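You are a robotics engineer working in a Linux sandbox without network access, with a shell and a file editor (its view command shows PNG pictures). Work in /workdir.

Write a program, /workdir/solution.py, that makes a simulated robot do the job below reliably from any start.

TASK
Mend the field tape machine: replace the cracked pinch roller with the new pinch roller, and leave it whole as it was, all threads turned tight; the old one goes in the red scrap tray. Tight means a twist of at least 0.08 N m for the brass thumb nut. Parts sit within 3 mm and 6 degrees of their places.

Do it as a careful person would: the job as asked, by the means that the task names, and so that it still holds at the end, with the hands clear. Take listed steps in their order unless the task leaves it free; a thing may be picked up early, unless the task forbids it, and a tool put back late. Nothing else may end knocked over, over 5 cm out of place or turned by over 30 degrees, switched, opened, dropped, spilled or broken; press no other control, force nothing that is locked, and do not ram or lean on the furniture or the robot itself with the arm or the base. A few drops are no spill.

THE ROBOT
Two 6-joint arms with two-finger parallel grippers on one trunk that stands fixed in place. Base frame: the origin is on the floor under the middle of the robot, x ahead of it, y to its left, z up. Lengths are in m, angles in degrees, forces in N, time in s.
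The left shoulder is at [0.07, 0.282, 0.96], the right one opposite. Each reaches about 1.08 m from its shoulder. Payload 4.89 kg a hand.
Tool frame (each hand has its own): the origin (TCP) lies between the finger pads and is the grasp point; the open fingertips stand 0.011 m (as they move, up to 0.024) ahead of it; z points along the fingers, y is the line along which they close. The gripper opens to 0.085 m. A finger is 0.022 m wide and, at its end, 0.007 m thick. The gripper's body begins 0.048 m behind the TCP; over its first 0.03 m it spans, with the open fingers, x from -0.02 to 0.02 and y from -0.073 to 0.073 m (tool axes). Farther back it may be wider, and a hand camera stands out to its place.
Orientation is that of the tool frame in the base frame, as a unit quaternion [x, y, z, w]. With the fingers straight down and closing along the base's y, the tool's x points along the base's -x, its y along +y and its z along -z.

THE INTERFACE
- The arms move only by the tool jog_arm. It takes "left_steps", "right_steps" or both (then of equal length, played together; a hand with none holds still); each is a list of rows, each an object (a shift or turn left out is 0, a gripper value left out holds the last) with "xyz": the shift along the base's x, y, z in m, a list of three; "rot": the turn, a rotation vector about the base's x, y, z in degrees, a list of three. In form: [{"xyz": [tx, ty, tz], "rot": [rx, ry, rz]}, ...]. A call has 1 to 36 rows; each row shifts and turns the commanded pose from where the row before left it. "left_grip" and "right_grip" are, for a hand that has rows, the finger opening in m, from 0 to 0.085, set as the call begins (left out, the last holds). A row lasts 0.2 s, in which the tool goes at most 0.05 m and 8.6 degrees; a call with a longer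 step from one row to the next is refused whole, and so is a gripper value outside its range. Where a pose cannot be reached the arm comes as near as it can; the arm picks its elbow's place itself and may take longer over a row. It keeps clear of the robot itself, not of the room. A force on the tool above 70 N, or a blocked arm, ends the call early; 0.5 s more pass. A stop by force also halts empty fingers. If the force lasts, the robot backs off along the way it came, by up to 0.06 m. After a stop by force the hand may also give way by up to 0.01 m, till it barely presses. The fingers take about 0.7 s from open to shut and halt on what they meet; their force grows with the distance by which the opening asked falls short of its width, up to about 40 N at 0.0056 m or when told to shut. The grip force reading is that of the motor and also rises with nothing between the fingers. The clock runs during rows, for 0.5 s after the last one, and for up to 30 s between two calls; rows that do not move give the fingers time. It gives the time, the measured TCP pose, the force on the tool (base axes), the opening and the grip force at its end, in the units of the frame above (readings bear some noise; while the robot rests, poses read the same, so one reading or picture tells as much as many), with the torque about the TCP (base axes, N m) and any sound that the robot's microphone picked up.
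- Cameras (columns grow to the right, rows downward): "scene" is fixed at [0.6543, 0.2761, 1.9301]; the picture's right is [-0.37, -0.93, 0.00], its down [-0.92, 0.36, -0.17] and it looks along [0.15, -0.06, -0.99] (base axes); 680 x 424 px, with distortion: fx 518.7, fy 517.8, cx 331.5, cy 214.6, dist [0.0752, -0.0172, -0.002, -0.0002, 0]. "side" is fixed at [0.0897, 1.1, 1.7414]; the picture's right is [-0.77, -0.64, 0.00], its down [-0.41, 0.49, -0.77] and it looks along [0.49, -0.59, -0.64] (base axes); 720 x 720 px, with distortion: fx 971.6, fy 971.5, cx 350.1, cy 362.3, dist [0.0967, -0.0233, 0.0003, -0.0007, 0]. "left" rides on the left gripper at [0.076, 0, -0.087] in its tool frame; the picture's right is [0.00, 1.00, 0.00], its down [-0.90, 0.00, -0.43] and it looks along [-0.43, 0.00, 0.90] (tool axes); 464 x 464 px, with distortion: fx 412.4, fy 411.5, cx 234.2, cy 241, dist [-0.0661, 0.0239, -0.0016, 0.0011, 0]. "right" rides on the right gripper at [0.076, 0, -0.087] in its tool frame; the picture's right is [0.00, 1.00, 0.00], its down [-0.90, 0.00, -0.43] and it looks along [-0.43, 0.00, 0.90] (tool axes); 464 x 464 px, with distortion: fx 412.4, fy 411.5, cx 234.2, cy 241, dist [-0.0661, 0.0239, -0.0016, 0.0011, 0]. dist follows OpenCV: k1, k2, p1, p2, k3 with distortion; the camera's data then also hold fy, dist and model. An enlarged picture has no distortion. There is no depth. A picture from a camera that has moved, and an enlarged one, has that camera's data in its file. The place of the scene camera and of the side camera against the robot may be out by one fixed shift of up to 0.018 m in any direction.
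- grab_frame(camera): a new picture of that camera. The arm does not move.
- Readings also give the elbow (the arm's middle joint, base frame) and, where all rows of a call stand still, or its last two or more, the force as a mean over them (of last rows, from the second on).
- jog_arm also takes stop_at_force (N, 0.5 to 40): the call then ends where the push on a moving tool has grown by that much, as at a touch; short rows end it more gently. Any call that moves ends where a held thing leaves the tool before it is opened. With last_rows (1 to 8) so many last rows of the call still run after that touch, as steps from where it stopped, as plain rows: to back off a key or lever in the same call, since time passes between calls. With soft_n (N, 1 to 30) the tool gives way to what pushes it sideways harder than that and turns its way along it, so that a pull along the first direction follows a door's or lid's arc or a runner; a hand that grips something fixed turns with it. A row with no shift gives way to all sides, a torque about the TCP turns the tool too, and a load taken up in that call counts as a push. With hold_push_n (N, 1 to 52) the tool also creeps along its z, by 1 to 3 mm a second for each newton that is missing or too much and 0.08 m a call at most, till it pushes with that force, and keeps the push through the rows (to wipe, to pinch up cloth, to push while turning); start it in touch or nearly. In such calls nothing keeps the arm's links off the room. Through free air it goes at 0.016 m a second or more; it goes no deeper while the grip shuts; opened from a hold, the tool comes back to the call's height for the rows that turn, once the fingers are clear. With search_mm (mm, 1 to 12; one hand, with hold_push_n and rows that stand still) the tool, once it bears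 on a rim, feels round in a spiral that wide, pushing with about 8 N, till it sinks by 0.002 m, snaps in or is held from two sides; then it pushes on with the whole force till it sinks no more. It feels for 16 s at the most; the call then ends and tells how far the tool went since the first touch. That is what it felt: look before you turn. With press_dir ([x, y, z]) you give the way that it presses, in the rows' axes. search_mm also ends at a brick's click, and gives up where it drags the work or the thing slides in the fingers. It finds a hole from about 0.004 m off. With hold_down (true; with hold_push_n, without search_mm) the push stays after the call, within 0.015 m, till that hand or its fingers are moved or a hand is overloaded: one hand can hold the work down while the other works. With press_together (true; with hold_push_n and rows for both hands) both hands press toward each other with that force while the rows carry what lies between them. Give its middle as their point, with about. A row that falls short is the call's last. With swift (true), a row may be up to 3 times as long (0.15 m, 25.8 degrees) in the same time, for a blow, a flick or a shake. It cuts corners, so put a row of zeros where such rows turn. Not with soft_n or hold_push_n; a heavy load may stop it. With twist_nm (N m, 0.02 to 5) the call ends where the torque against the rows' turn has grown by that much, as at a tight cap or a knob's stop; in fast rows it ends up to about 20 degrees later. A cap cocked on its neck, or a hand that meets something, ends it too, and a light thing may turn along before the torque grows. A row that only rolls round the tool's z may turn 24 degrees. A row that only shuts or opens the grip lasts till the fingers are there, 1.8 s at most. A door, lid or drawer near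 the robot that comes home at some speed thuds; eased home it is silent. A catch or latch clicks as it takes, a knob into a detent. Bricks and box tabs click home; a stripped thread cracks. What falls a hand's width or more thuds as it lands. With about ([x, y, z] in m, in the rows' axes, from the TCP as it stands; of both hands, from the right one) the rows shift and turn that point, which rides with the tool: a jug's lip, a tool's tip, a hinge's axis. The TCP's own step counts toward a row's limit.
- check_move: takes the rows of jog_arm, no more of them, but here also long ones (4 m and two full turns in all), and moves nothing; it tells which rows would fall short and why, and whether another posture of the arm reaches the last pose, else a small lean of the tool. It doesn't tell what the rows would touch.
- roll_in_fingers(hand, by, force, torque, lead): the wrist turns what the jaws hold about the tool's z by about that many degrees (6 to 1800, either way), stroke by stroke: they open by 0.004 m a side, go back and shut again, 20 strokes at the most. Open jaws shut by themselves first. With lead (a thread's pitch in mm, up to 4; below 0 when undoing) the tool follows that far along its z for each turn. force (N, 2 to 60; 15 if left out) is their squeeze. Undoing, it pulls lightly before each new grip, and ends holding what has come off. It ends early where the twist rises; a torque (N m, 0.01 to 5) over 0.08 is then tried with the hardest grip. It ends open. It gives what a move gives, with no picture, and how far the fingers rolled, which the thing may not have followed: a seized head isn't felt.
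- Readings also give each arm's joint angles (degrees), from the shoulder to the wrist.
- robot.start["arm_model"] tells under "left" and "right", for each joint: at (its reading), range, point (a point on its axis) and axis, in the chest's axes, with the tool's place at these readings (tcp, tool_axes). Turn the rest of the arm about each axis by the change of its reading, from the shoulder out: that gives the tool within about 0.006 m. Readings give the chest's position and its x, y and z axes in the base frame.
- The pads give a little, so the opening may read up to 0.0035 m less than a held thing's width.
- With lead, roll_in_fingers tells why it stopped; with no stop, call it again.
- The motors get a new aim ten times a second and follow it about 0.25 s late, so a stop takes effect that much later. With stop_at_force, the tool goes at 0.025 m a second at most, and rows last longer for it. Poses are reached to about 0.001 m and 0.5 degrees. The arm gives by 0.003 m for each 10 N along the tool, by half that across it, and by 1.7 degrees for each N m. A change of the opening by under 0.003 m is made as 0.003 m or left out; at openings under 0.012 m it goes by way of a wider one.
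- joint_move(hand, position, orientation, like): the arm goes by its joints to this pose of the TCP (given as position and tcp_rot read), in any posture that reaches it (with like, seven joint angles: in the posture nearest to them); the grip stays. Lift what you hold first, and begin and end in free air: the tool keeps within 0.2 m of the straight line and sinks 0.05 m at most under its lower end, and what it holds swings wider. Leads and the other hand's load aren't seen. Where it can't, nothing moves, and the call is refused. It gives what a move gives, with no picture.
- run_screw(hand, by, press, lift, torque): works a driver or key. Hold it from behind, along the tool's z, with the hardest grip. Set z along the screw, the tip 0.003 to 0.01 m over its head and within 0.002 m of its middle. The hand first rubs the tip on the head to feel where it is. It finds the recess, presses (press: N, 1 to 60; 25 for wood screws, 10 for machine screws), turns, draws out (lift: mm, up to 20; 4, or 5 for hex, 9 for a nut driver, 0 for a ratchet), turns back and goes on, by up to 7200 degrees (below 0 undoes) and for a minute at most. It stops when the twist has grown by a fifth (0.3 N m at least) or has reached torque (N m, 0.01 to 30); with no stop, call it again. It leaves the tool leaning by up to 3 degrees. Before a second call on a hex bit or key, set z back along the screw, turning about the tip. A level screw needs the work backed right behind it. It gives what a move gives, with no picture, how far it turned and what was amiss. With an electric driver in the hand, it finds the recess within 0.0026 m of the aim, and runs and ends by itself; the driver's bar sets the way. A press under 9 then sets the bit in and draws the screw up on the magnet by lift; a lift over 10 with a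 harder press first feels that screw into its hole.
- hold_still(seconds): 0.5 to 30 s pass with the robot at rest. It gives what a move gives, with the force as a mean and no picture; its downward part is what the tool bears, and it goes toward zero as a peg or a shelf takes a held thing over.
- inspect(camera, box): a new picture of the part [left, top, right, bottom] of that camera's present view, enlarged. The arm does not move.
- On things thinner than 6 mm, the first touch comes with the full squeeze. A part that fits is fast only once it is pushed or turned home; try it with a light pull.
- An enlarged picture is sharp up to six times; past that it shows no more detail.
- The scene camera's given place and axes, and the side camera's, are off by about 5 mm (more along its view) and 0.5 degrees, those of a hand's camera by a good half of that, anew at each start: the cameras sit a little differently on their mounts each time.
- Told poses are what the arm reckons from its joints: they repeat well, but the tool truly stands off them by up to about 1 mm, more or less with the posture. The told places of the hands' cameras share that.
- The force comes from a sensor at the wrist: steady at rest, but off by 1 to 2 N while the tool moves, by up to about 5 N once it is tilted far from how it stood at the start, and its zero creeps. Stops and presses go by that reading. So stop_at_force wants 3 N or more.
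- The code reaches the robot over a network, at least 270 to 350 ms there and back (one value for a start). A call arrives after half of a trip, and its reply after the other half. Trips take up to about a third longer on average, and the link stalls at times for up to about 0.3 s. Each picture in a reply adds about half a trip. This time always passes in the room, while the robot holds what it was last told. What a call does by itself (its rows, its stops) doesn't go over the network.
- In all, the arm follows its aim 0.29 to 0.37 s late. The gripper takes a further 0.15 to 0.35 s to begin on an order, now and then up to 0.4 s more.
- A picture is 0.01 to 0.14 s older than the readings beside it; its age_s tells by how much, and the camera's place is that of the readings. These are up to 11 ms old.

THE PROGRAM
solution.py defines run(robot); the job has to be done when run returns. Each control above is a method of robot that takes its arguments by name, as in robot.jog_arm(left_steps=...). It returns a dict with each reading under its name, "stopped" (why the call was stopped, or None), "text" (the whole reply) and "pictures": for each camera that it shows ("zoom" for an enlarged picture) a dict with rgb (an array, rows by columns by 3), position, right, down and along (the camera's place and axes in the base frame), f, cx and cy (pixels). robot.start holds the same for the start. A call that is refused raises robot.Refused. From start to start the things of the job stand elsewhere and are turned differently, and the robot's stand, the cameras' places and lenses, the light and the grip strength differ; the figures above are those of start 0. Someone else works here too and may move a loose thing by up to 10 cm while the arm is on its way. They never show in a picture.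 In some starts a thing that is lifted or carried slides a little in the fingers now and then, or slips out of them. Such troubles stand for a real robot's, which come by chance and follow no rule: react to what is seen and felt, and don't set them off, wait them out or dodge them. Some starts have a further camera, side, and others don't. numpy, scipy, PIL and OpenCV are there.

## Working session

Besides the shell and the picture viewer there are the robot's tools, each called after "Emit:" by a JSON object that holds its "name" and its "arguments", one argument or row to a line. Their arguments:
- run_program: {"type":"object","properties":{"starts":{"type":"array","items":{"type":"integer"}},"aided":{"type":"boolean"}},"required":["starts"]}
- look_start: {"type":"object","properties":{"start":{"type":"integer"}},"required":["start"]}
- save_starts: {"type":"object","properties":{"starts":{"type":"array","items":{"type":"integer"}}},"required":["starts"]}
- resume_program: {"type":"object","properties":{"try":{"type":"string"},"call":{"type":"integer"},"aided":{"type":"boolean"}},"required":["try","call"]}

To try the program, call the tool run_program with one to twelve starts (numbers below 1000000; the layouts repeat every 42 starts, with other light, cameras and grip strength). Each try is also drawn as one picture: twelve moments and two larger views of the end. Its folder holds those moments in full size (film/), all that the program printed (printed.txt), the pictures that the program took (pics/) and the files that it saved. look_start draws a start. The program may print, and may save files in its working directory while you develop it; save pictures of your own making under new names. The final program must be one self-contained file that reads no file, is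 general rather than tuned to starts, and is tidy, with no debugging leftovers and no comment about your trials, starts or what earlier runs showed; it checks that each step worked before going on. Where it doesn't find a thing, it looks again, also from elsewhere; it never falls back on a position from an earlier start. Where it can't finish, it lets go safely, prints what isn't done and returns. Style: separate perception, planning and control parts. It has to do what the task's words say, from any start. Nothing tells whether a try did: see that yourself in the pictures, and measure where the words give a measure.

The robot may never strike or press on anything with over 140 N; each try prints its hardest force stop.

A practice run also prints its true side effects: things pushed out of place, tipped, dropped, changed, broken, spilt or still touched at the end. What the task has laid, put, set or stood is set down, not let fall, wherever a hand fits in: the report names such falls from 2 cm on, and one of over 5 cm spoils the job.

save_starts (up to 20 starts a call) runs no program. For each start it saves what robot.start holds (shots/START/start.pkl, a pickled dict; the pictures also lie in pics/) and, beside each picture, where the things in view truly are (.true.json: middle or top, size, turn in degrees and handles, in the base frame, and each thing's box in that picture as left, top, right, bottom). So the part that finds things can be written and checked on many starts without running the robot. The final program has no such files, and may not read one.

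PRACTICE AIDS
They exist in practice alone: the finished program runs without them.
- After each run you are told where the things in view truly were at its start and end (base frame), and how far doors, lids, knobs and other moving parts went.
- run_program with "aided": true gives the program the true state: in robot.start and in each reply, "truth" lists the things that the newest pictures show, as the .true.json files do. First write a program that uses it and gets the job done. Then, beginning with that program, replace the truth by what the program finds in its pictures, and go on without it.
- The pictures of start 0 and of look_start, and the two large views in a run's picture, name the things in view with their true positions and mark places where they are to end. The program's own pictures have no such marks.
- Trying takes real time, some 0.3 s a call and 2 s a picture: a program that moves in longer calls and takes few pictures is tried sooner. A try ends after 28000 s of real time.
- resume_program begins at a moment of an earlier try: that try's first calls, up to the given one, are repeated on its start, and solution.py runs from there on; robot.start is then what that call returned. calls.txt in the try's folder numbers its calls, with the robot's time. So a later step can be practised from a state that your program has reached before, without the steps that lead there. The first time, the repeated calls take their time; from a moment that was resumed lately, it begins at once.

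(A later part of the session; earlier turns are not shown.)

View /workdir/pics/m_scene0.png

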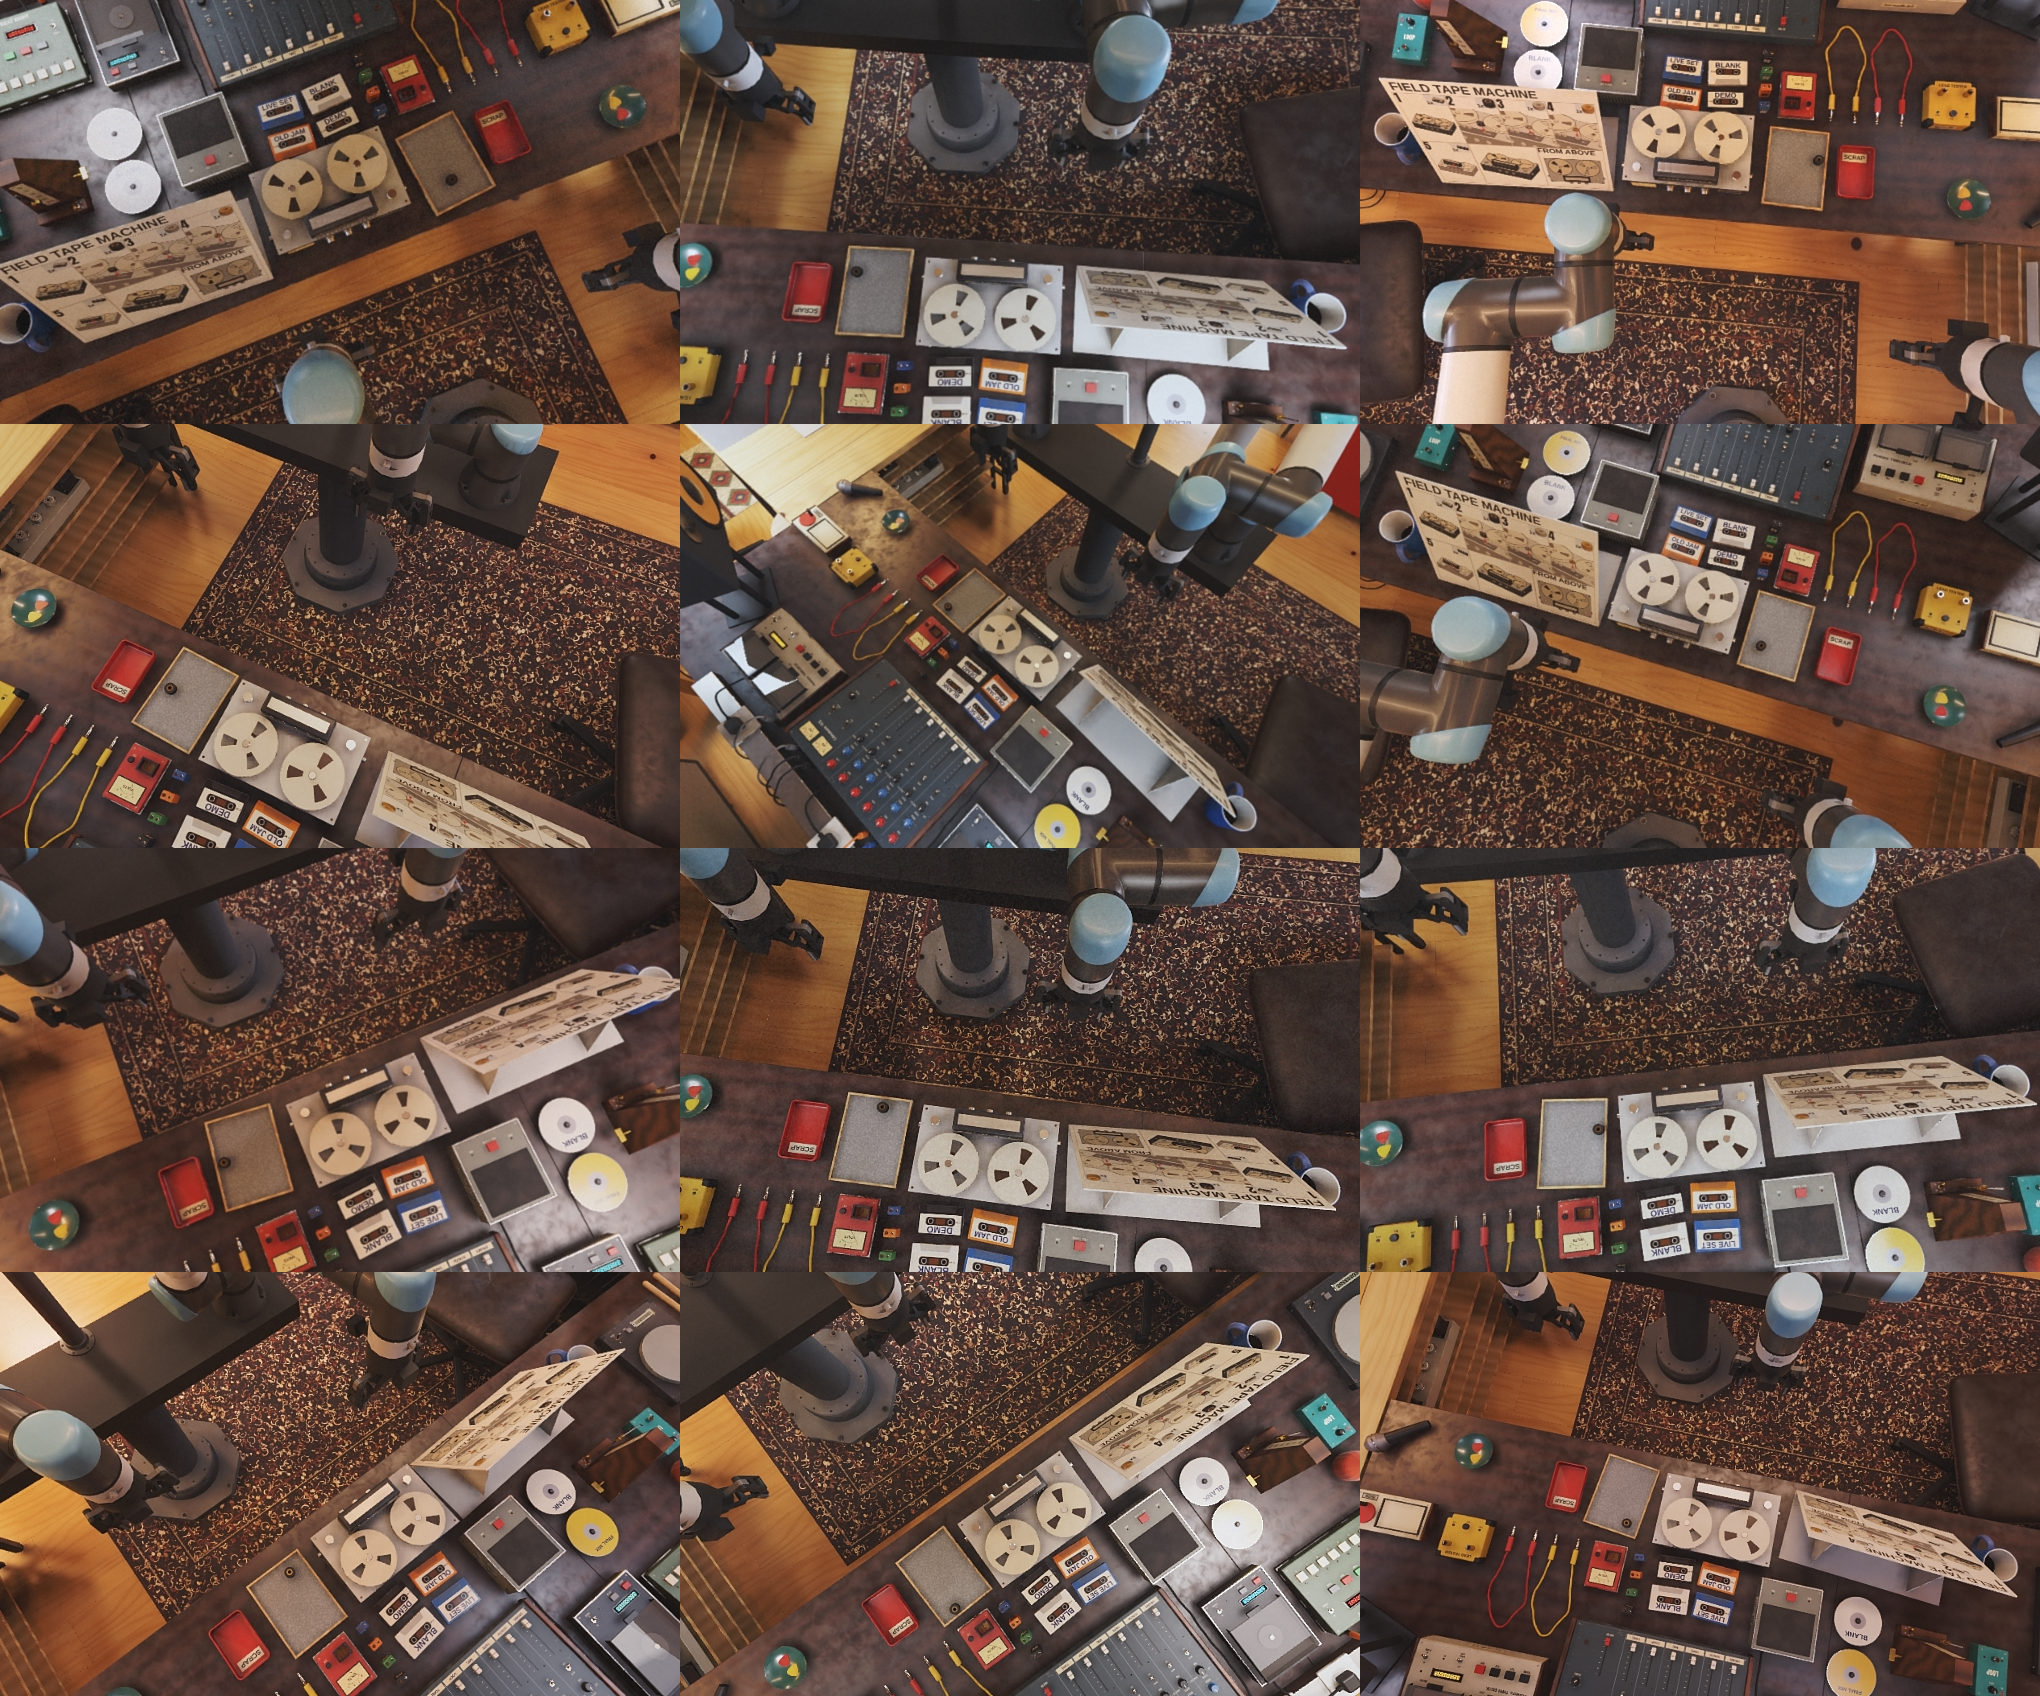

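View /workdir/pics/m_scene2.png

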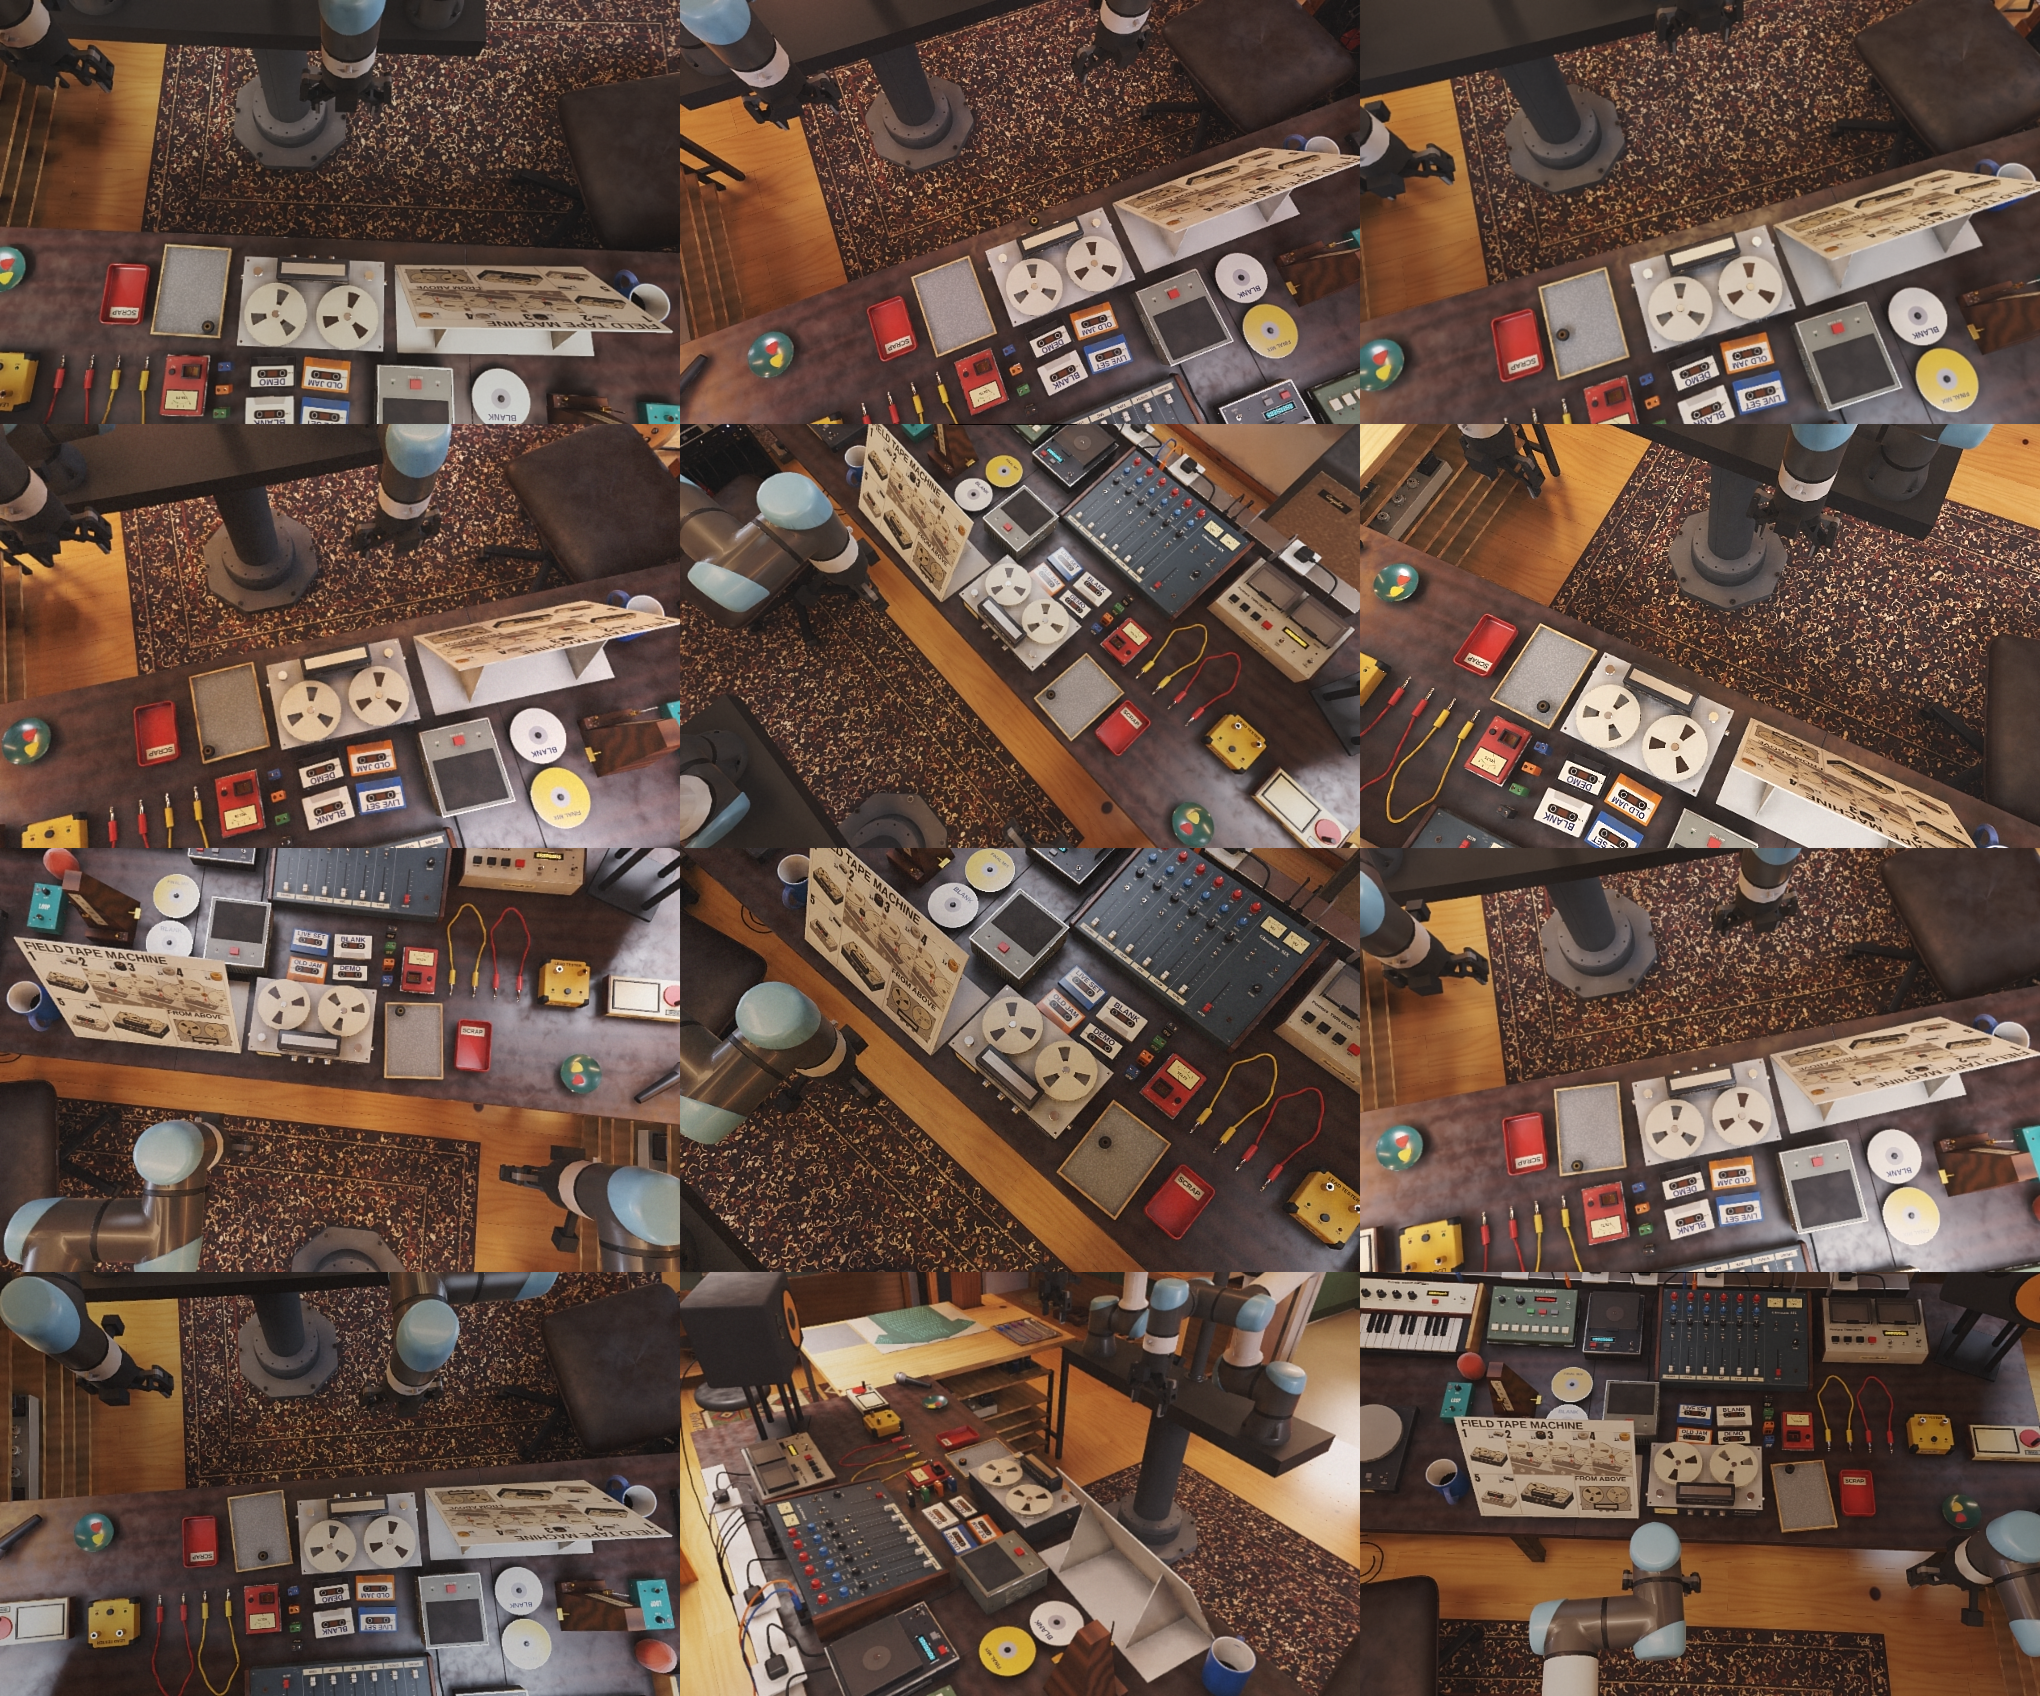

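Emit:
{"name": "look_start", "arguments": {
  "start": 25
}}

```text
t: 0.0
left_position: [0.6288, 0.396, 1.0876]
left_tcp_rot: [0.0, 1.0, 0.0, 0.001]
left_contact_force: [-0.2, -0.2, 0.0]
left_moment: [0.03, -0.02, 0.0]
left_opening: 0.0852
left_gripper_force: 0.1
left_joint angles: [-11.2, 8.7, 0.0, 88.7, 97.5, 90.0, -11.2]
left_elbow: [0.1241, 0.426, 1.3801]
right_position: [0.5363, -0.1632, 1.1107]
right_tcp_rot: [0.0, 1.0, 0.001, 0.001]
right_contact_force: [0.2, 0.0, 0.0]
right_moment: [-0.01, 0.02, 0.0]
right_opening: 0.0852
right_gripper_force: 0.0
right_joint angles: [14.0, 4.4, 0.0, 90.1, 94.6, 89.9, 14.0]
right_elbow: [0.09, -0.4051, 1.3839]
chest position: [-0.0001, -0.0, 0.9601]
chest axes: [[1.0, 0.0, 0.0], [0.0, 1.0, 0.0], [0.0, 0.0, 1.0]]
pictures: runs/004_start25/pics/000_scene.png, runs/004_start25/pics/000_right.png, runs/004_start25/pics/000_left.png, runs/004_start25/pics/000_side.png
```

```bash
cd /workdir; python3 -c "
from PIL import Image
W=Image.new('RGB',(720+464*2,720+0))
W.paste(Image.open('runs/004_start25/pics/000_side.png'),(0,0))
W.paste(Image.open('runs/004_start25/pics/000_left.png'),(720,0))
W.paste(Image.open('runs/004_start25/pics/000_right.png'),(720+464,0))
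W.save('pics/t.png')
"; ls runs
```

```text
004_start25
```

View /workdir/pics/t.png

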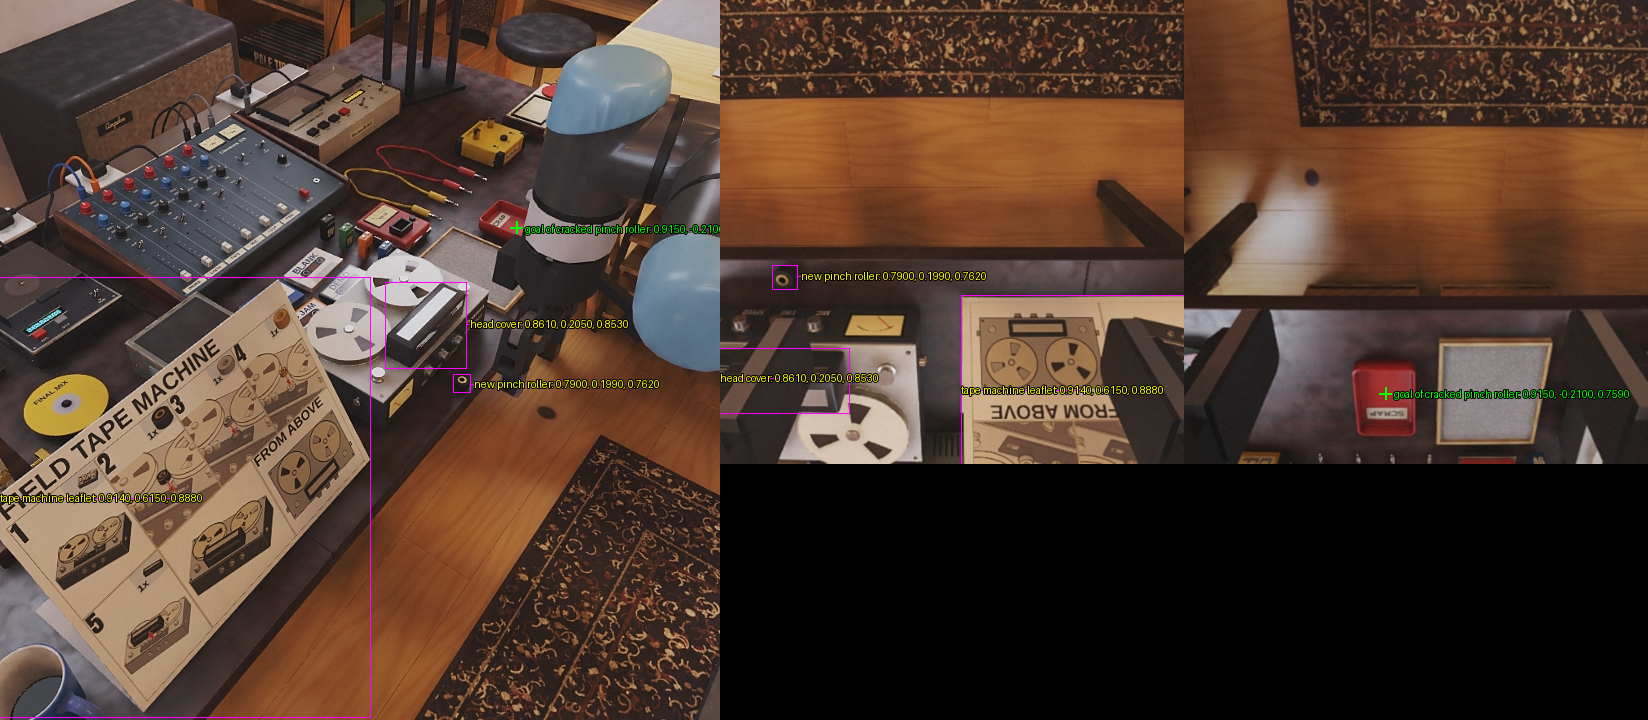

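```bash
cd /workdir; mkdir -p dev; cat > dev/base.py <<'EOF'
import numpy as np, pickle, time
from scipy.spatial.transform import Rotation as Rot
DOWN = Rot.from_quat([0,1,0,0])
class Arm:
    def __init__(s, robot, hand):
        s.r=robot; s.h=hand; s.last=robot.start
    @property
    def p(s): return np.array(s.last[s.h+'_position'])
    @property
    def R(s): return Rot.from_quat(s.last[s.h+'_tcp_rot'])
    @property
    def F(s): return np.array(s.last[s.h+'_contact_force'])
    def show(s,tag=''):
        l=s.last;h=s.h
        print(tag,'t',l['t'],'p',l[h+'_position'],'rv',np.round((s.R*DOWN.inv()).as_rotvec(degrees=True),1),'F',l[h+'_contact_force'],'M',l[h+'_moment'],'op',l[h+'_opening'],'gf',l[h+'_gripper_force'],'stop',l['stopped'])
    def jog(s,rows,grip=None,**kw):
        a={s.h+'_steps':rows}
        if grip is not None: a[s.h+'_grip']=grip
        s.last=s.r.jog_arm(**a,**kw); return s.last
    def goto(s,p,R=None,grip=None,step=0.04,**kw):
        d=np.array(p)-s.p
        rv=np.zeros(3) if R is None else (R*s.R.inv()).as_rotvec(degrees=True)
        n=int(max(1,np.ceil(np.linalg.norm(d)/step),np.ceil(np.linalg.norm(rv)/8)))
        rows=[{'xyz':(d/n).tolist(),'rot':(rv/n).tolist()}]*n
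        return s.jog(rows,grip,**kw)
    def grip(s,g):
        return s.jog([{'xyz':[0,0,0]}],g)
def truth(rep,name):
    t=rep['truth']
    if isinstance(t,dict): t=t['things']
    for th in t:
        if th['name']==name: return th
EOF
cat > dev/e1.py <<'EOF'
def run(robot):
    print(robot.start['truth'])
    L=Arm(robot,'left'); R=Arm(robot,'right')
    r=robot.inspect(camera='side',box=[0,250,330,650])
    print(r['text'])
    r=robot.inspect(camera='side',box=[40,280,280,480])
    # leaflet
    r=L.goto([0.62,0.6,1.12], Rot.from_euler('y',-25,degrees=True)*DOWN)
    print(r['text']); print(r.keys(), r['pictures'].keys())
    r=robot.grab_frame(camera='left')
    print(r['text'])
    robot.inspect(camera='left',box=[0,0,232,232])
    robot.inspect(camera='left',box=[232,0,464,232])
    robot.inspect(camera='left',box=[0,232,232,464])
    robot.inspect(camera='left',box=[232,232,464,464])
    L.goto([0.6,0.45,1.15], DOWN)
    R.goto([0.75,0.0,1.1], DOWN)
    r=R.goto([0.79,0.205,1.0], DOWN)
    print(r['text'])
    r=robot.grab_frame(camera='right')
    r=R.goto([0.81,0.205,0.92], DOWN)
    r=robot.grab_frame(camera='right')
    print(r['truth'])
EOF
cat dev/base.py dev/e1.py > solution.py
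```

```text
(no output)
```

Emit:
{"name": "run_program", "arguments": {
  "starts": [0],
  "aided": true
}}

```text
start 0: the program ran to its end; ended at 14 s after 14 calls; force stops 0; side effects: none; picture: runs/005_start0/film.png
truly, at the start (base frame, m): new pinch roller middle [0.806, -0.063, 0.768], turned -49.0 degrees; head cover middle [0.811, 0.205, 0.853], turned -90.0 degrees; red scrap tray top [0.865, -0.21, 0.759], turned -90.0 degrees
truly, at the end (base frame, m): new pinch roller middle [0.806, -0.063, 0.768], turned -49.0 degrees; head cover middle [0.811, 0.205, 0.853], turned -90.0 degrees; field tape machine middle [0.869, 0.205, 0.811], turned -90.0 degrees; spare roller tray middle [0.849, -0.066, 0.761], turned -84.0 degrees; block battery middle [1.01, 0.028, 0.779], turned -85.0 degrees; cassette middle [1.02, 0.125, 0.761], turned -86.0 degrees; battery tester test button middle [1.024, -0.081, 0.79], slid to -0.0 (shut 0.0, open 0.004); block battery middle [1.055, 0.028, 0.779], turned -86.0 degrees; red scrap tray middle [0.865, -0.21, 0.767], turned -90.0 degrees; tape machine leaflet middle [0.852, 0.594, 0.888], turned -93.0 degrees; battery tester middle [1.05, -0.055, 0.778], turned -90.0 degrees; cassette middle [1.02, 0.24, 0.761], turned -94.0 degrees; block battery middle [1.1, 0.028, 0.779], turned -87.0 degrees
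truly, parts that move: battery tester test button slides from 0 (shut) to 4 (open) mm: -0 at the start, -0 to -0 on the way, -0 at the end
ht_opening: 0.0851
right_gripper_force: 0.1
right_joint angles: [25.3, 63.9, 0.0, 1.2, 65.2, 90.0, 25.3]
right_elbow: [0.4019, -0.2512, 1.1471]
right hand out of reach, approached as far as the arm can: row 2 (row 2: joint 3 at its end (1 is at the shoulder); short by 0.01 m and 0.0 degrees)
right joints allow a turn about the tool's z of: [150.0, -200.0]
chest position: [-0.0001, -0.0001, 0.9602]
chest axes: [[1.0, 0.0, 0.0], [0.0, 1.0, 0.0], [0.0, 0.0, 1.0]]
[{'name': 'new pinch roller', 'centre': [0.806, -0.063, 0.768], 'size': [0.025, 0.024, 0.014], 'yaw': -49.0, 'tilt': 0, 'foot_top_z': [0.761, 0.775]}, {'name': 'head cover', 'centre': [0.811, 0.205, 0.853], 'size': [0.15, 0.047, 0.045], 'yaw': -90.0, 'tilt': 0, 'foot_top_z': [0.83, 0.875]}, {'name': 'red scrap tray', 'top': [0.865, -0.21, 0.759], 'size': [0.074, 0.12], 'yaw': -90.0}, {'name': 'field tape machine', 'centre': [0.869, 0.205, 0.811], 'size': [0.316, 0.197, 0.113], 'yaw': -90.0, 'tilt': 0, 'foot_top_z': [0.755, 0.868]}, {'name': 'spare roller tray', 'centre': [0.849, -0.066, 0.761], 'size': [0.15, 0.2, 0.012], 'yaw': -84.0, 'tilt': 0, 'foot_top_z': [0.755, 0.767]}, {'name': 'block battery', 'centre': [1.01, 0.028, 0.779], 'size': [0.026, 0.017, 0.048], 'yaw': -85.0, 'tilt': 0, 'foot_top_z': [0.755, 0.803]}, {'name': 'cassette', 'centre': [1.02, 0.125, 0.761], 'size': [0.1, 0.064, 0.012], 'yaw': -86.0, 'tilt': 0, 'foot_top_z': [0.755, 0.767]}, {'name': 'battery tester test button', 'centre': [1.024, -0.081, 0.79], 'handles': [[1.024, -0.081, 0.793]], 'moves': 'slides', 'axis': [0.0, 0.0, -1.0], 'now': -0.0, 'shut_open': [0.0, 0.004]}, {'name': 'block battery', 'centre':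 [1.055, 0.028, 0.779], 'size': [0.026, 0.017, 0.048], 'yaw': -86.0, 'tilt': 0, 'foot_top_z': [0.755, 0.803]}, {'name': 'red scrap tray', 'centre': [0.865, -0.21, 0.767], 'size': [0.085, 0.13, 0.024], 'yaw': -90.0, 'tilt': 0, 'foot_top_z': [0.755, 0.779]}, {'name': 'tape machine leaflet', 'centre': [0.852, 0.594, 0.888], 'size': [0.42, 0.193, 0.265], 'yaw': -93.0, 'tilt': 0, 'foot_top_z': [0.755, 1.02]}, {'name': 'battery tester', 'centre': [1.05, -0.055, 0.778], 'size': [0.089, 0.119, 0.046], 'yaw': -90.0, 'tilt': 0, 'foot_top_z': [0.755, 0.801]}, {'name': 'cassette', 'centre': [1.02, 0.24, 0.761], 'size': [0.1, 0.064, 0.012], 'yaw': -94.0, 'tilt': 0, 'foot_top_z': [0.755, 0.767]}, {'name': 'block battery', 'centre': [1.1, 0.028, 0.779], 'size': [0.026, 0.017, 0.048], 'yaw': -87.0, 'tilt': 0, 'foot_top_z': [0.755, 0.803]}]
```

```bash
cd /workdir; ls runs/005_start0 runs/005_start0/pics; cat runs/005_start0/calls.txt | cut -c1-200; cut -c1-250 runs/005_start0/printed.txt
```

```text
runs/005_start0:
calls.txt
film
film.png
pics
printed.txt
solution.py

runs/005_start0/pics:
000_left.json
000_left.png
000_right.json
000_right.png
000_scene.json
000_scene.png
000_side.json
000_side.png
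001_zoom.json
001_zoom.png
002_zoom.json
002_zoom.png
004_left.json
004_left.png
005_zoom.json
005_zoom.png
006_zoom.json
006_zoom.png
007_zoom.json
007_zoom.png
009_zoom.json
009_zoom.png
014_right.json
014_right.png
016_right.json
016_right.png
1 0.2 s inspect
2 0.8 s inspect
3 3.3 s jog_arm
4 3.6 s grab_frame
5 4.1 s inspect
6 4.6 s inspect
7 5.2 s inspect
8 5.7 s inspect
9 7.7 s jog_arm
10 10.0 s jog_arm
11 11.8 s jog_arm
12 12.2 s grab_frame
13 13.5 s jog_arm
14 13.9 s grab_frame
[{'name': 'new pinch roller', 'centre': [0.806, -0.063, 0.768], 'size': [0.025, 0.024, 0.014], 'yaw': -49.0, 'tilt': 0, 'foot_top_z': [0.761, 0.775]}, {'name': 'head cover', 'centre': [0.811, 0.205, 0.853], 'size': [0.15, 0.047, 0.045], 'yaw': -90.0,
1.81 times; it has an f, cx and cy of its own
t: 3.3
left_position: [0.6198, 0.6001, 1.1199]
left_tcp_rot: [0.0, 0.976, -0.002, 0.217]
left_contact_force: [0.0, 0.2, -1.0]
left_moment: [-0.05, -0.05, -0.03]
left_opening: 0.0851
left_gripper_force: 0.0
left_joint angles: [-37.4, -0.6, 0.0, 102.4, 122.1, 74.9, -34.8]
left_elbow: [0.0609, 0.412, 1.3849]
right_position: [0.5421, -0.1428, 1.0952]
right_tcp_rot: [0.0, 1.0, 0.001, 0.001]
right_contact_force: [-0.5, -0.7, 0.9]
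right_moment: [0.08, -0.07, 0.0]
right_opening: 0.0851
right_gripper_force: 0.0
right_joint angles: [15.9, 6.7, 0.0, 89.9, 96.7, 89.9, 15.9]
right_elbow: [0.1057, -0.3998, 1.3822]
left joints allow a turn about the tool's z of: [140.0, -210.0]
chest position: [0.0, -0.0001, 0.9602]
chest axes: [[1.0, 0.0001, -0.0001], [-0.0001, 1.0, 0.0], [0.0001, 0.0, 1.0]]
dict_keys(['stopped', 'text', 't', 'left_position', 'left_tcp_rot', 'left_contact_force', 'left_moment', 'left_opening', 'left_gripper_force', 'left_joint angles', 'left_elbow', 'right_position', 'right_tcp_rot', 'right_contact_force', 'right_moment'
taken
t: 11.8
left_position: [0.6, 0.4497, 1.1498]
left_tcp_rot: [-0.002, 1.0, 0.001, 0.001]
left_contact_force: [0.4, -0.3, -0.2]
left_moment: [0.04, 0.05, 0.0]
left_opening: 0.0851
left_gripper_force: 0.1
left_joint angles: [-17.5, 4.2, 0.0, 84.6, 89.0, 90.1, -17.3]
left_elbow: [0.0922, 0.4229, 1.3839]
right_position: [0.7603, 0.0588, 1.0705]
right_tcp_rot: [0.0, 1.0, 0.001, 0.001]
right_contact_force: [0.2, -0.1, -1.0]
right_moment: [0.03, 0.01, 0.0]
right_opening: 0.0851
right_gripper_force: 0.1
right_joint angles: [25.3, 63.9, 0.0, 1.2, 65.2, 90.0, 25.3]
right_elbow: [0.4019, -0.2512, 1.1471]
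right hand out of reach, approached as far as the arm can: row 2 (row 2: joint 3 at its end (1 is at the shoulder); short by 0.01 m and 0.0 degrees)
right joints allow a turn about the tool's z of: [150.0, -200.0]
chest position: [-0.0001, -0.0001, 0.9602]
chest axes: [[1.0, 0.0, 0.0], [0.0, 1.0, 0.0], [0.0, 0.0, 1.0]]
[{'name': 'new pinch roller', 'centre': [0.806, -0.063, 0.768], 'size': [0.025, 0.024, 0.014], 'yaw': -49.0, 'tilt': 0, 'foot_top_z': [0.761, 0.775]}, {'name': 'head cover', 'centre': [0.811, 0.205, 0.853], 'size': [0.15, 0.047, 0.045], 'yaw': -90.0,
```

View /workdir/runs/005_start0/pics/002_zoom.png

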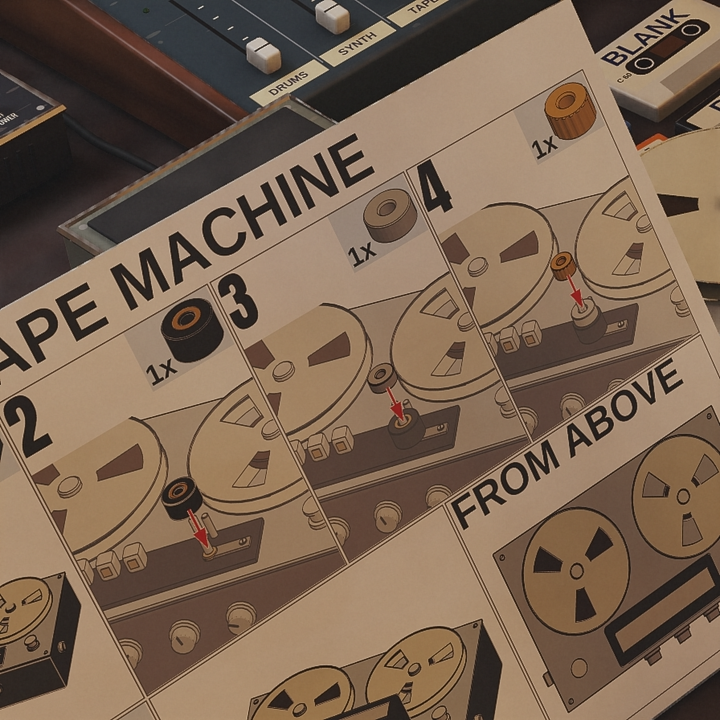

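View /workdir/runs/005_start0/pics/004_left.png

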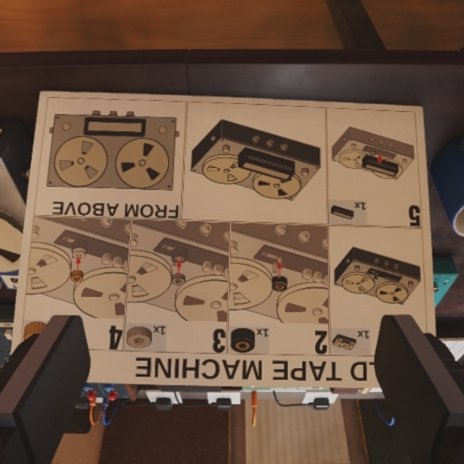

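```bash
cd /workdir; cat > dev/e2.py <<'EOF'
def yaw(a): return Rot.from_euler('z',a,degrees=True)*DOWN
def run(robot):
    L=Arm(robot,'left'); R=Arm(robot,'right')
    L.goto([0.80,0.205,1.05], Rot.from_euler('y',15,degrees=True)*DOWN); L.show()
    robot.grab_frame(camera='left')
    L.goto([0.81,0.205,0.95], DOWN); L.show()
    robot.grab_frame(camera='left')
    robot.inspect(camera='left',box=[0,0,464,464])
    L.goto([0.81,0.205,0.95], yaw(90)); L.show()
    print(L.last['text'])
    robot.grab_frame(camera='left')
    L.goto([0.811,0.205,0.89], yaw(90),grip=0.065); L.show()
    robot.grab_frame(camera='left')
    robot.inspect(camera='side',box=[260,220,460,420])
    L.goto([0.811,0.205,0.872], yaw(90),step=0.005,stop_at_force=5); L.show()
    L.grip(0.0); L.show()
    robot.grab_frame(camera='left')
    for i in range(6):
        L.jog([{'xyz':[0,0,0.002]}]); L.show()
    L.goto([0.811,0.205,0.97], yaw(90),step=0.01); L.show()
    print(L.last['text'])
    robot.grab_frame(camera='left')
    robot.inspect(camera='side',box=[280,200,460,380])
    L.goto([0.65,0.205,1.0], yaw(90)); L.show()
    robot.grab_frame(camera='side')
    robot.inspect(camera='side',box=[300,260,420,380])
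    r=robot.inspect(camera='scene',box=[290,160,400,270])
    for t in r['truth']: print(t)
EOF
cat dev/base.py dev/e2.py > solution.py
```

```text
(no output)
```

Emit:
{"name": "run_program", "arguments": {
  "starts": [0],
  "aided": true
}}

```text
start 0: the program ran to its end; ended at 33 s after 26 calls; force stops 0; side effects: field cover is still touched; picture: runs/006_start0/film.png
truly, at the start (base frame, m): new pinch roller middle [0.806, -0.063, 0.768], turned -49.0 degrees; head cover middle [0.811, 0.205, 0.853], turned -90.0 degrees; red scrap tray top [0.865, -0.21, 0.759], turned -90.0 degrees
truly, at the end (base frame, m): new pinch roller middle [0.806, -0.063, 0.768], turned -49.0 degrees; roller collar middle [0.808, 0.169, 0.855], turned -90.0 degrees; brass thumb nut middle [0.808, 0.169, 0.864], turned -90.0 degrees; head cover middle [0.65, 0.205, 0.98], turned -90.0 degrees; cracked pinch roller middle [0.808, 0.169, 0.844], turned -90.0 degrees; red scrap tray top [0.865, -0.21, 0.759], turned -90.0 degrees; field tape machine middle [0.869, 0.205, 0.811], turned -90.0 degrees; spare roller tray middle [0.849, -0.066, 0.761], turned -84.0 degrees; cassette middle [1.02, 0.24, 0.761], turned -94.0 degrees; cassette middle [1.02, 0.125, 0.761], turned -86.0 degrees
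truly, parts that move: tape eraser erase button slides from 0 (shut) to 4 (open) mm: -0 at the start, -0 to -0 on the way, -0 at the end; battery tester test button slides from 0 (shut) to 4 (open) mm: -0 at the start, -0 to -0 on the way, -0 at the end
6] rv [-0.5  0.1 90. ] F [0.1, 0.1, -1.0] M [-0.02, 0.03, -0.01] op 0.0469 gf 39.6 stop None
 t 27.8 p [0.811, 0.2044, 0.9696] rv [ 0.1 -0.3 90. ] F [0.2, 0.0, -1.2] M [0.0, 0.03, -0.01] op 0.0469 gf 39.4 stop None
t: 27.8
left_position: [0.811, 0.2044, 0.9696]
left_tcp_rot: [0.707, -0.707, -0.001, -0.002]
left_contact_force: [0.2, 0.0, -1.2]
left_moment: [0.0, 0.03, -0.01]
left_opening: 0.0469
left_gripper_force: 39.4
left_joint angles: [6.2, 41.8, 0.0, 57.9, 99.7, 90.2, 96.2]
left_elbow: [0.3409, 0.382, 1.2768]
right_position: [0.5419, -0.1427, 1.0949]
right_tcp_rot: [0.0, 1.0, 0.001, 0.001]
right_contact_force: [0.6, 0.0, 0.6]
right_moment: [0.0, 0.08, 0.0]
right_opening: 0.0851
right_gripper_force: 0.0
right_joint angles: [15.9, 6.7, 0.0, 89.9, 96.7, 89.9, 16.0]
right_elbow: [0.1057, -0.3998, 1.3822]
left joints allow a turn about the tool's z of: [270.0, -70.0]
chest position: [-0.0001, -0.0001, 0.9602]
chest axes: [[1.0, 0.0, 0.0], [0.0, 1.0, 0.0], [0.0, 0.0, 1.0]]
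 t 30.8 p [0.65, 0.205, 1.0001] rv [ 0.   0.3 90. ] F [0.4, 0.1, -0.6] M [-0.01, 0.07, 0.0] op 0.0469 gf 39.5 stop None
{'name': 'new pinch roller', 'centre': [0.806, -0.063, 0.768], 'size': [0.025, 0.024, 0.014], 'yaw': -49.0, 'tilt': 0, 'foot_top_z': [0.761, 0.775]}
{'name': 'roller collar', 'centre': [0.808, 0.169, 0.855], 'size': [0.021, 0.02, 0.008], 'yaw': -90.0, 'tilt': 0, 'foot_top_z': [0.851, 0.859]}
{'name': 'brass thumb nut', 'centre': [0.808, 0.169, 0.864], 'size': [0.019, 0.018, 0.01], 'yaw': -90.0, 'tilt': 0, 'foot_top_z': [0.859, 0.869]}
{'name': 'head cover', 'centre': [0.65, 0.205, 0.98], 'size': [0.15, 0.047, 0.045], 'yaw': -90.0, 'tilt': 1, 'foot_top_z': [0.957, 1.003]}
{'name': 'cracked pinch roller', 'centre': [0.808, 0.169, 0.844], 'size': [0.025, 0.024, 0.014], 'yaw': -90.0, 'tilt': 0, 'foot_top_z': [0.837, 0.851]}
{'name': 'red scrap tray', 'top': [0.865, -0.21, 0.759], 'size': [0.074, 0.12], 'yaw': -90.0}
{'name': 'field tape machine', 'centre': [0.869, 0.205, 0.811], 'size': [0.316, 0.197, 0.113], 'yaw': -90.0, 'tilt': 0, 'foot_top_z': [0.755, 0.868]}
{'name': 'spare roller tray', 'centre': [0.849, -0.066, 0.761], 'size': [0.15, 0.2, 0.012], 'yaw': -84.0, 'tilt': 0, 'foot_top_z': [0.755, 0.767]}
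{'name': 'cassette', 'centre': [1.02, 0.24, 0.761], 'size': [0.1, 0.064, 0.012], 'yaw': -94.0, 'tilt': 0, 'foot_top_z': [0.755, 0.767]}
{'name': 'cassette', 'centre': [1.02, 0.125, 0.761], 'size': [0.1, 0.064, 0.012], 'yaw': -86.0, 'tilt': 0, 'foot_top_z': [0.755, 0.767]}
```

```bash
cd /workdir; cat > dev/mont.py <<'EOF'
import sys,glob
from PIL import Image, ImageDraw
def mont(files,out,cols=4,size=464):
    rows=(len(files)+cols-1)//cols
    W=Image.new('RGB',(cols*size,rows*size))
    for i,f in enumerate(files):
        im=Image.open(f).convert('RGB'); s=size/max(im.size); im=im.resize((int(im.size[0]*s),int(im.size[1]*s)),Image.LANCZOS)
        ImageDraw.Draw(im).text((3,3),'/'.join(f.split('/')[-3::2]),fill=(0,255,0))
        W.paste(im,(size*(i%cols),size*(i//cols)))
    W.save(out)
if __name__=='__main__':
    mont(sys.argv[3:],'/workdir/pics/t.png',int(sys.argv[1]),int(sys.argv[2]))
EOF
grep '^ t' runs/006_start0/printed.txt; ls runs/006_start0/pics/*.png; python3 dev/mont.py 4 480 $(ls runs/006_start0/pics/*.png | grep -v /000)
```

```text
 t 3.1 p [0.7992, 0.206, 1.0511] rv [-0.2 14.8 -0.1] F [-0.1, -0.3, -0.2] M [0.04, 0.01, 0.0] op 0.0851 gf 0.0 stop None
 t 5.2 p [0.8098, 0.2051, 0.9507] rv [0.2 0.5 0.1] F [-0.1, -0.5, 0.2] M [0.06, -0.03, 0.01] op 0.0851 gf 0.1 stop None
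 t 9.6 p [0.8105, 0.2048, 0.948] rv [ 0.3 -0.1 89.8] F [0.0, -0.1, -0.1] M [0.01, 0.0, 0.0] op 0.0851 gf 0.1 stop None
 t 12.3 p [0.8118, 0.2045, 0.8892] rv [ 0.3 -0.1 90. ] F [0.3, -0.3, -0.7] M [0.04, 0.04, 0.02] op 0.0651 gf 0.1 stop None
 t 15.2 p [0.8102, 0.205, 0.8725] rv [-0.4  0.3 90. ] F [-0.2, -0.3, 0.2] M [0.03, -0.02, 0.01] op 0.0651 gf 0.0 stop None
 t 17.6 p [0.8109, 0.2047, 0.8728] rv [-0.5  0.1 90. ] F [3.8, -1.4, -0.4] M [0.04, 0.04, 0.02] op 0.0469 gf 39.8 stop None
 t 19.2 p [0.8109, 0.2047, 0.8728] rv [-0.5  0.1 90. ] F [4.3, -1.4, -2.2] M [0.01, 0.03, 0.01] op 0.0469 gf 39.4 stop None
 t 20.5 p [0.8109, 0.2047, 0.8728] rv [-0.5  0.1 90. ] F [5.1, -1.7, -6.1] M [0.01, -0.05, 0.02] op 0.0469 gf 39.5 stop None
 t 21.6 p [0.8109, 0.2047, 0.8728] rv [-0.5  0.1 90. ] F [6.1, -1.9, -9.6] M [0.02, -0.07, 0.0] op 0.0469 gf 39.6 stop None
 t 22.8 p [0.8109, 0.2047, 0.8728] rv [-0.5  0.1 90. ] F [7.1, -2.2, -13.6] M [0.01, -0.09, 0.01] op 0.0469 gf 39.7 stop None
 t 23.9 p [0.8109, 0.2047, 0.8728] rv [-0.5  0.1 90. ] F [4.4, -1.0, -16.7] M [-0.01, -0.19, 0.01] op 0.0469 gf 39.0 stop None
 t 25.1 p [0.8105, 0.2051, 0.8846] rv [-0.5  0.1 90. ] F [0.1, 0.1, -1.0] M [-0.02, 0.03, -0.01] op 0.0469 gf 39.6 stop None
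 t 27.8 p [0.811, 0.2044, 0.9696] rv [ 0.1 -0.3 90. ] F [0.2, 0.0, -1.2] M [0.0, 0.03, -0.01] op 0.0469 gf 39.4 stop None
 t 30.8 p [0.65, 0.205, 1.0001] rv [ 0.   0.3 90. ] F [0.4, 0.1, -0.6] M [-0.01, 0.07, 0.0] op 0.0469 gf 39.5 stop None
runs/006_start0/pics/000_left.png
runs/006_start0/pics/000_right.png
runs/006_start0/pics/000_scene.png
runs/006_start0/pics/000_side.png
runs/006_start0/pics/002_left.png
runs/006_start0/pics/005_left.png
runs/006_start0/pics/006_zoom.png
runs/006_start0/pics/008_left.png
runs/006_start0/pics/011_left.png
runs/006_start0/pics/012_zoom.png
runs/006_start0/pics/016_left.png
runs/006_start0/pics/026_left.png
runs/006_start0/pics/027_zoom.png
runs/006_start0/pics/029_side.png
runs/006_start0/pics/030_zoom.png
runs/006_start0/pics/031_zoom.png
```

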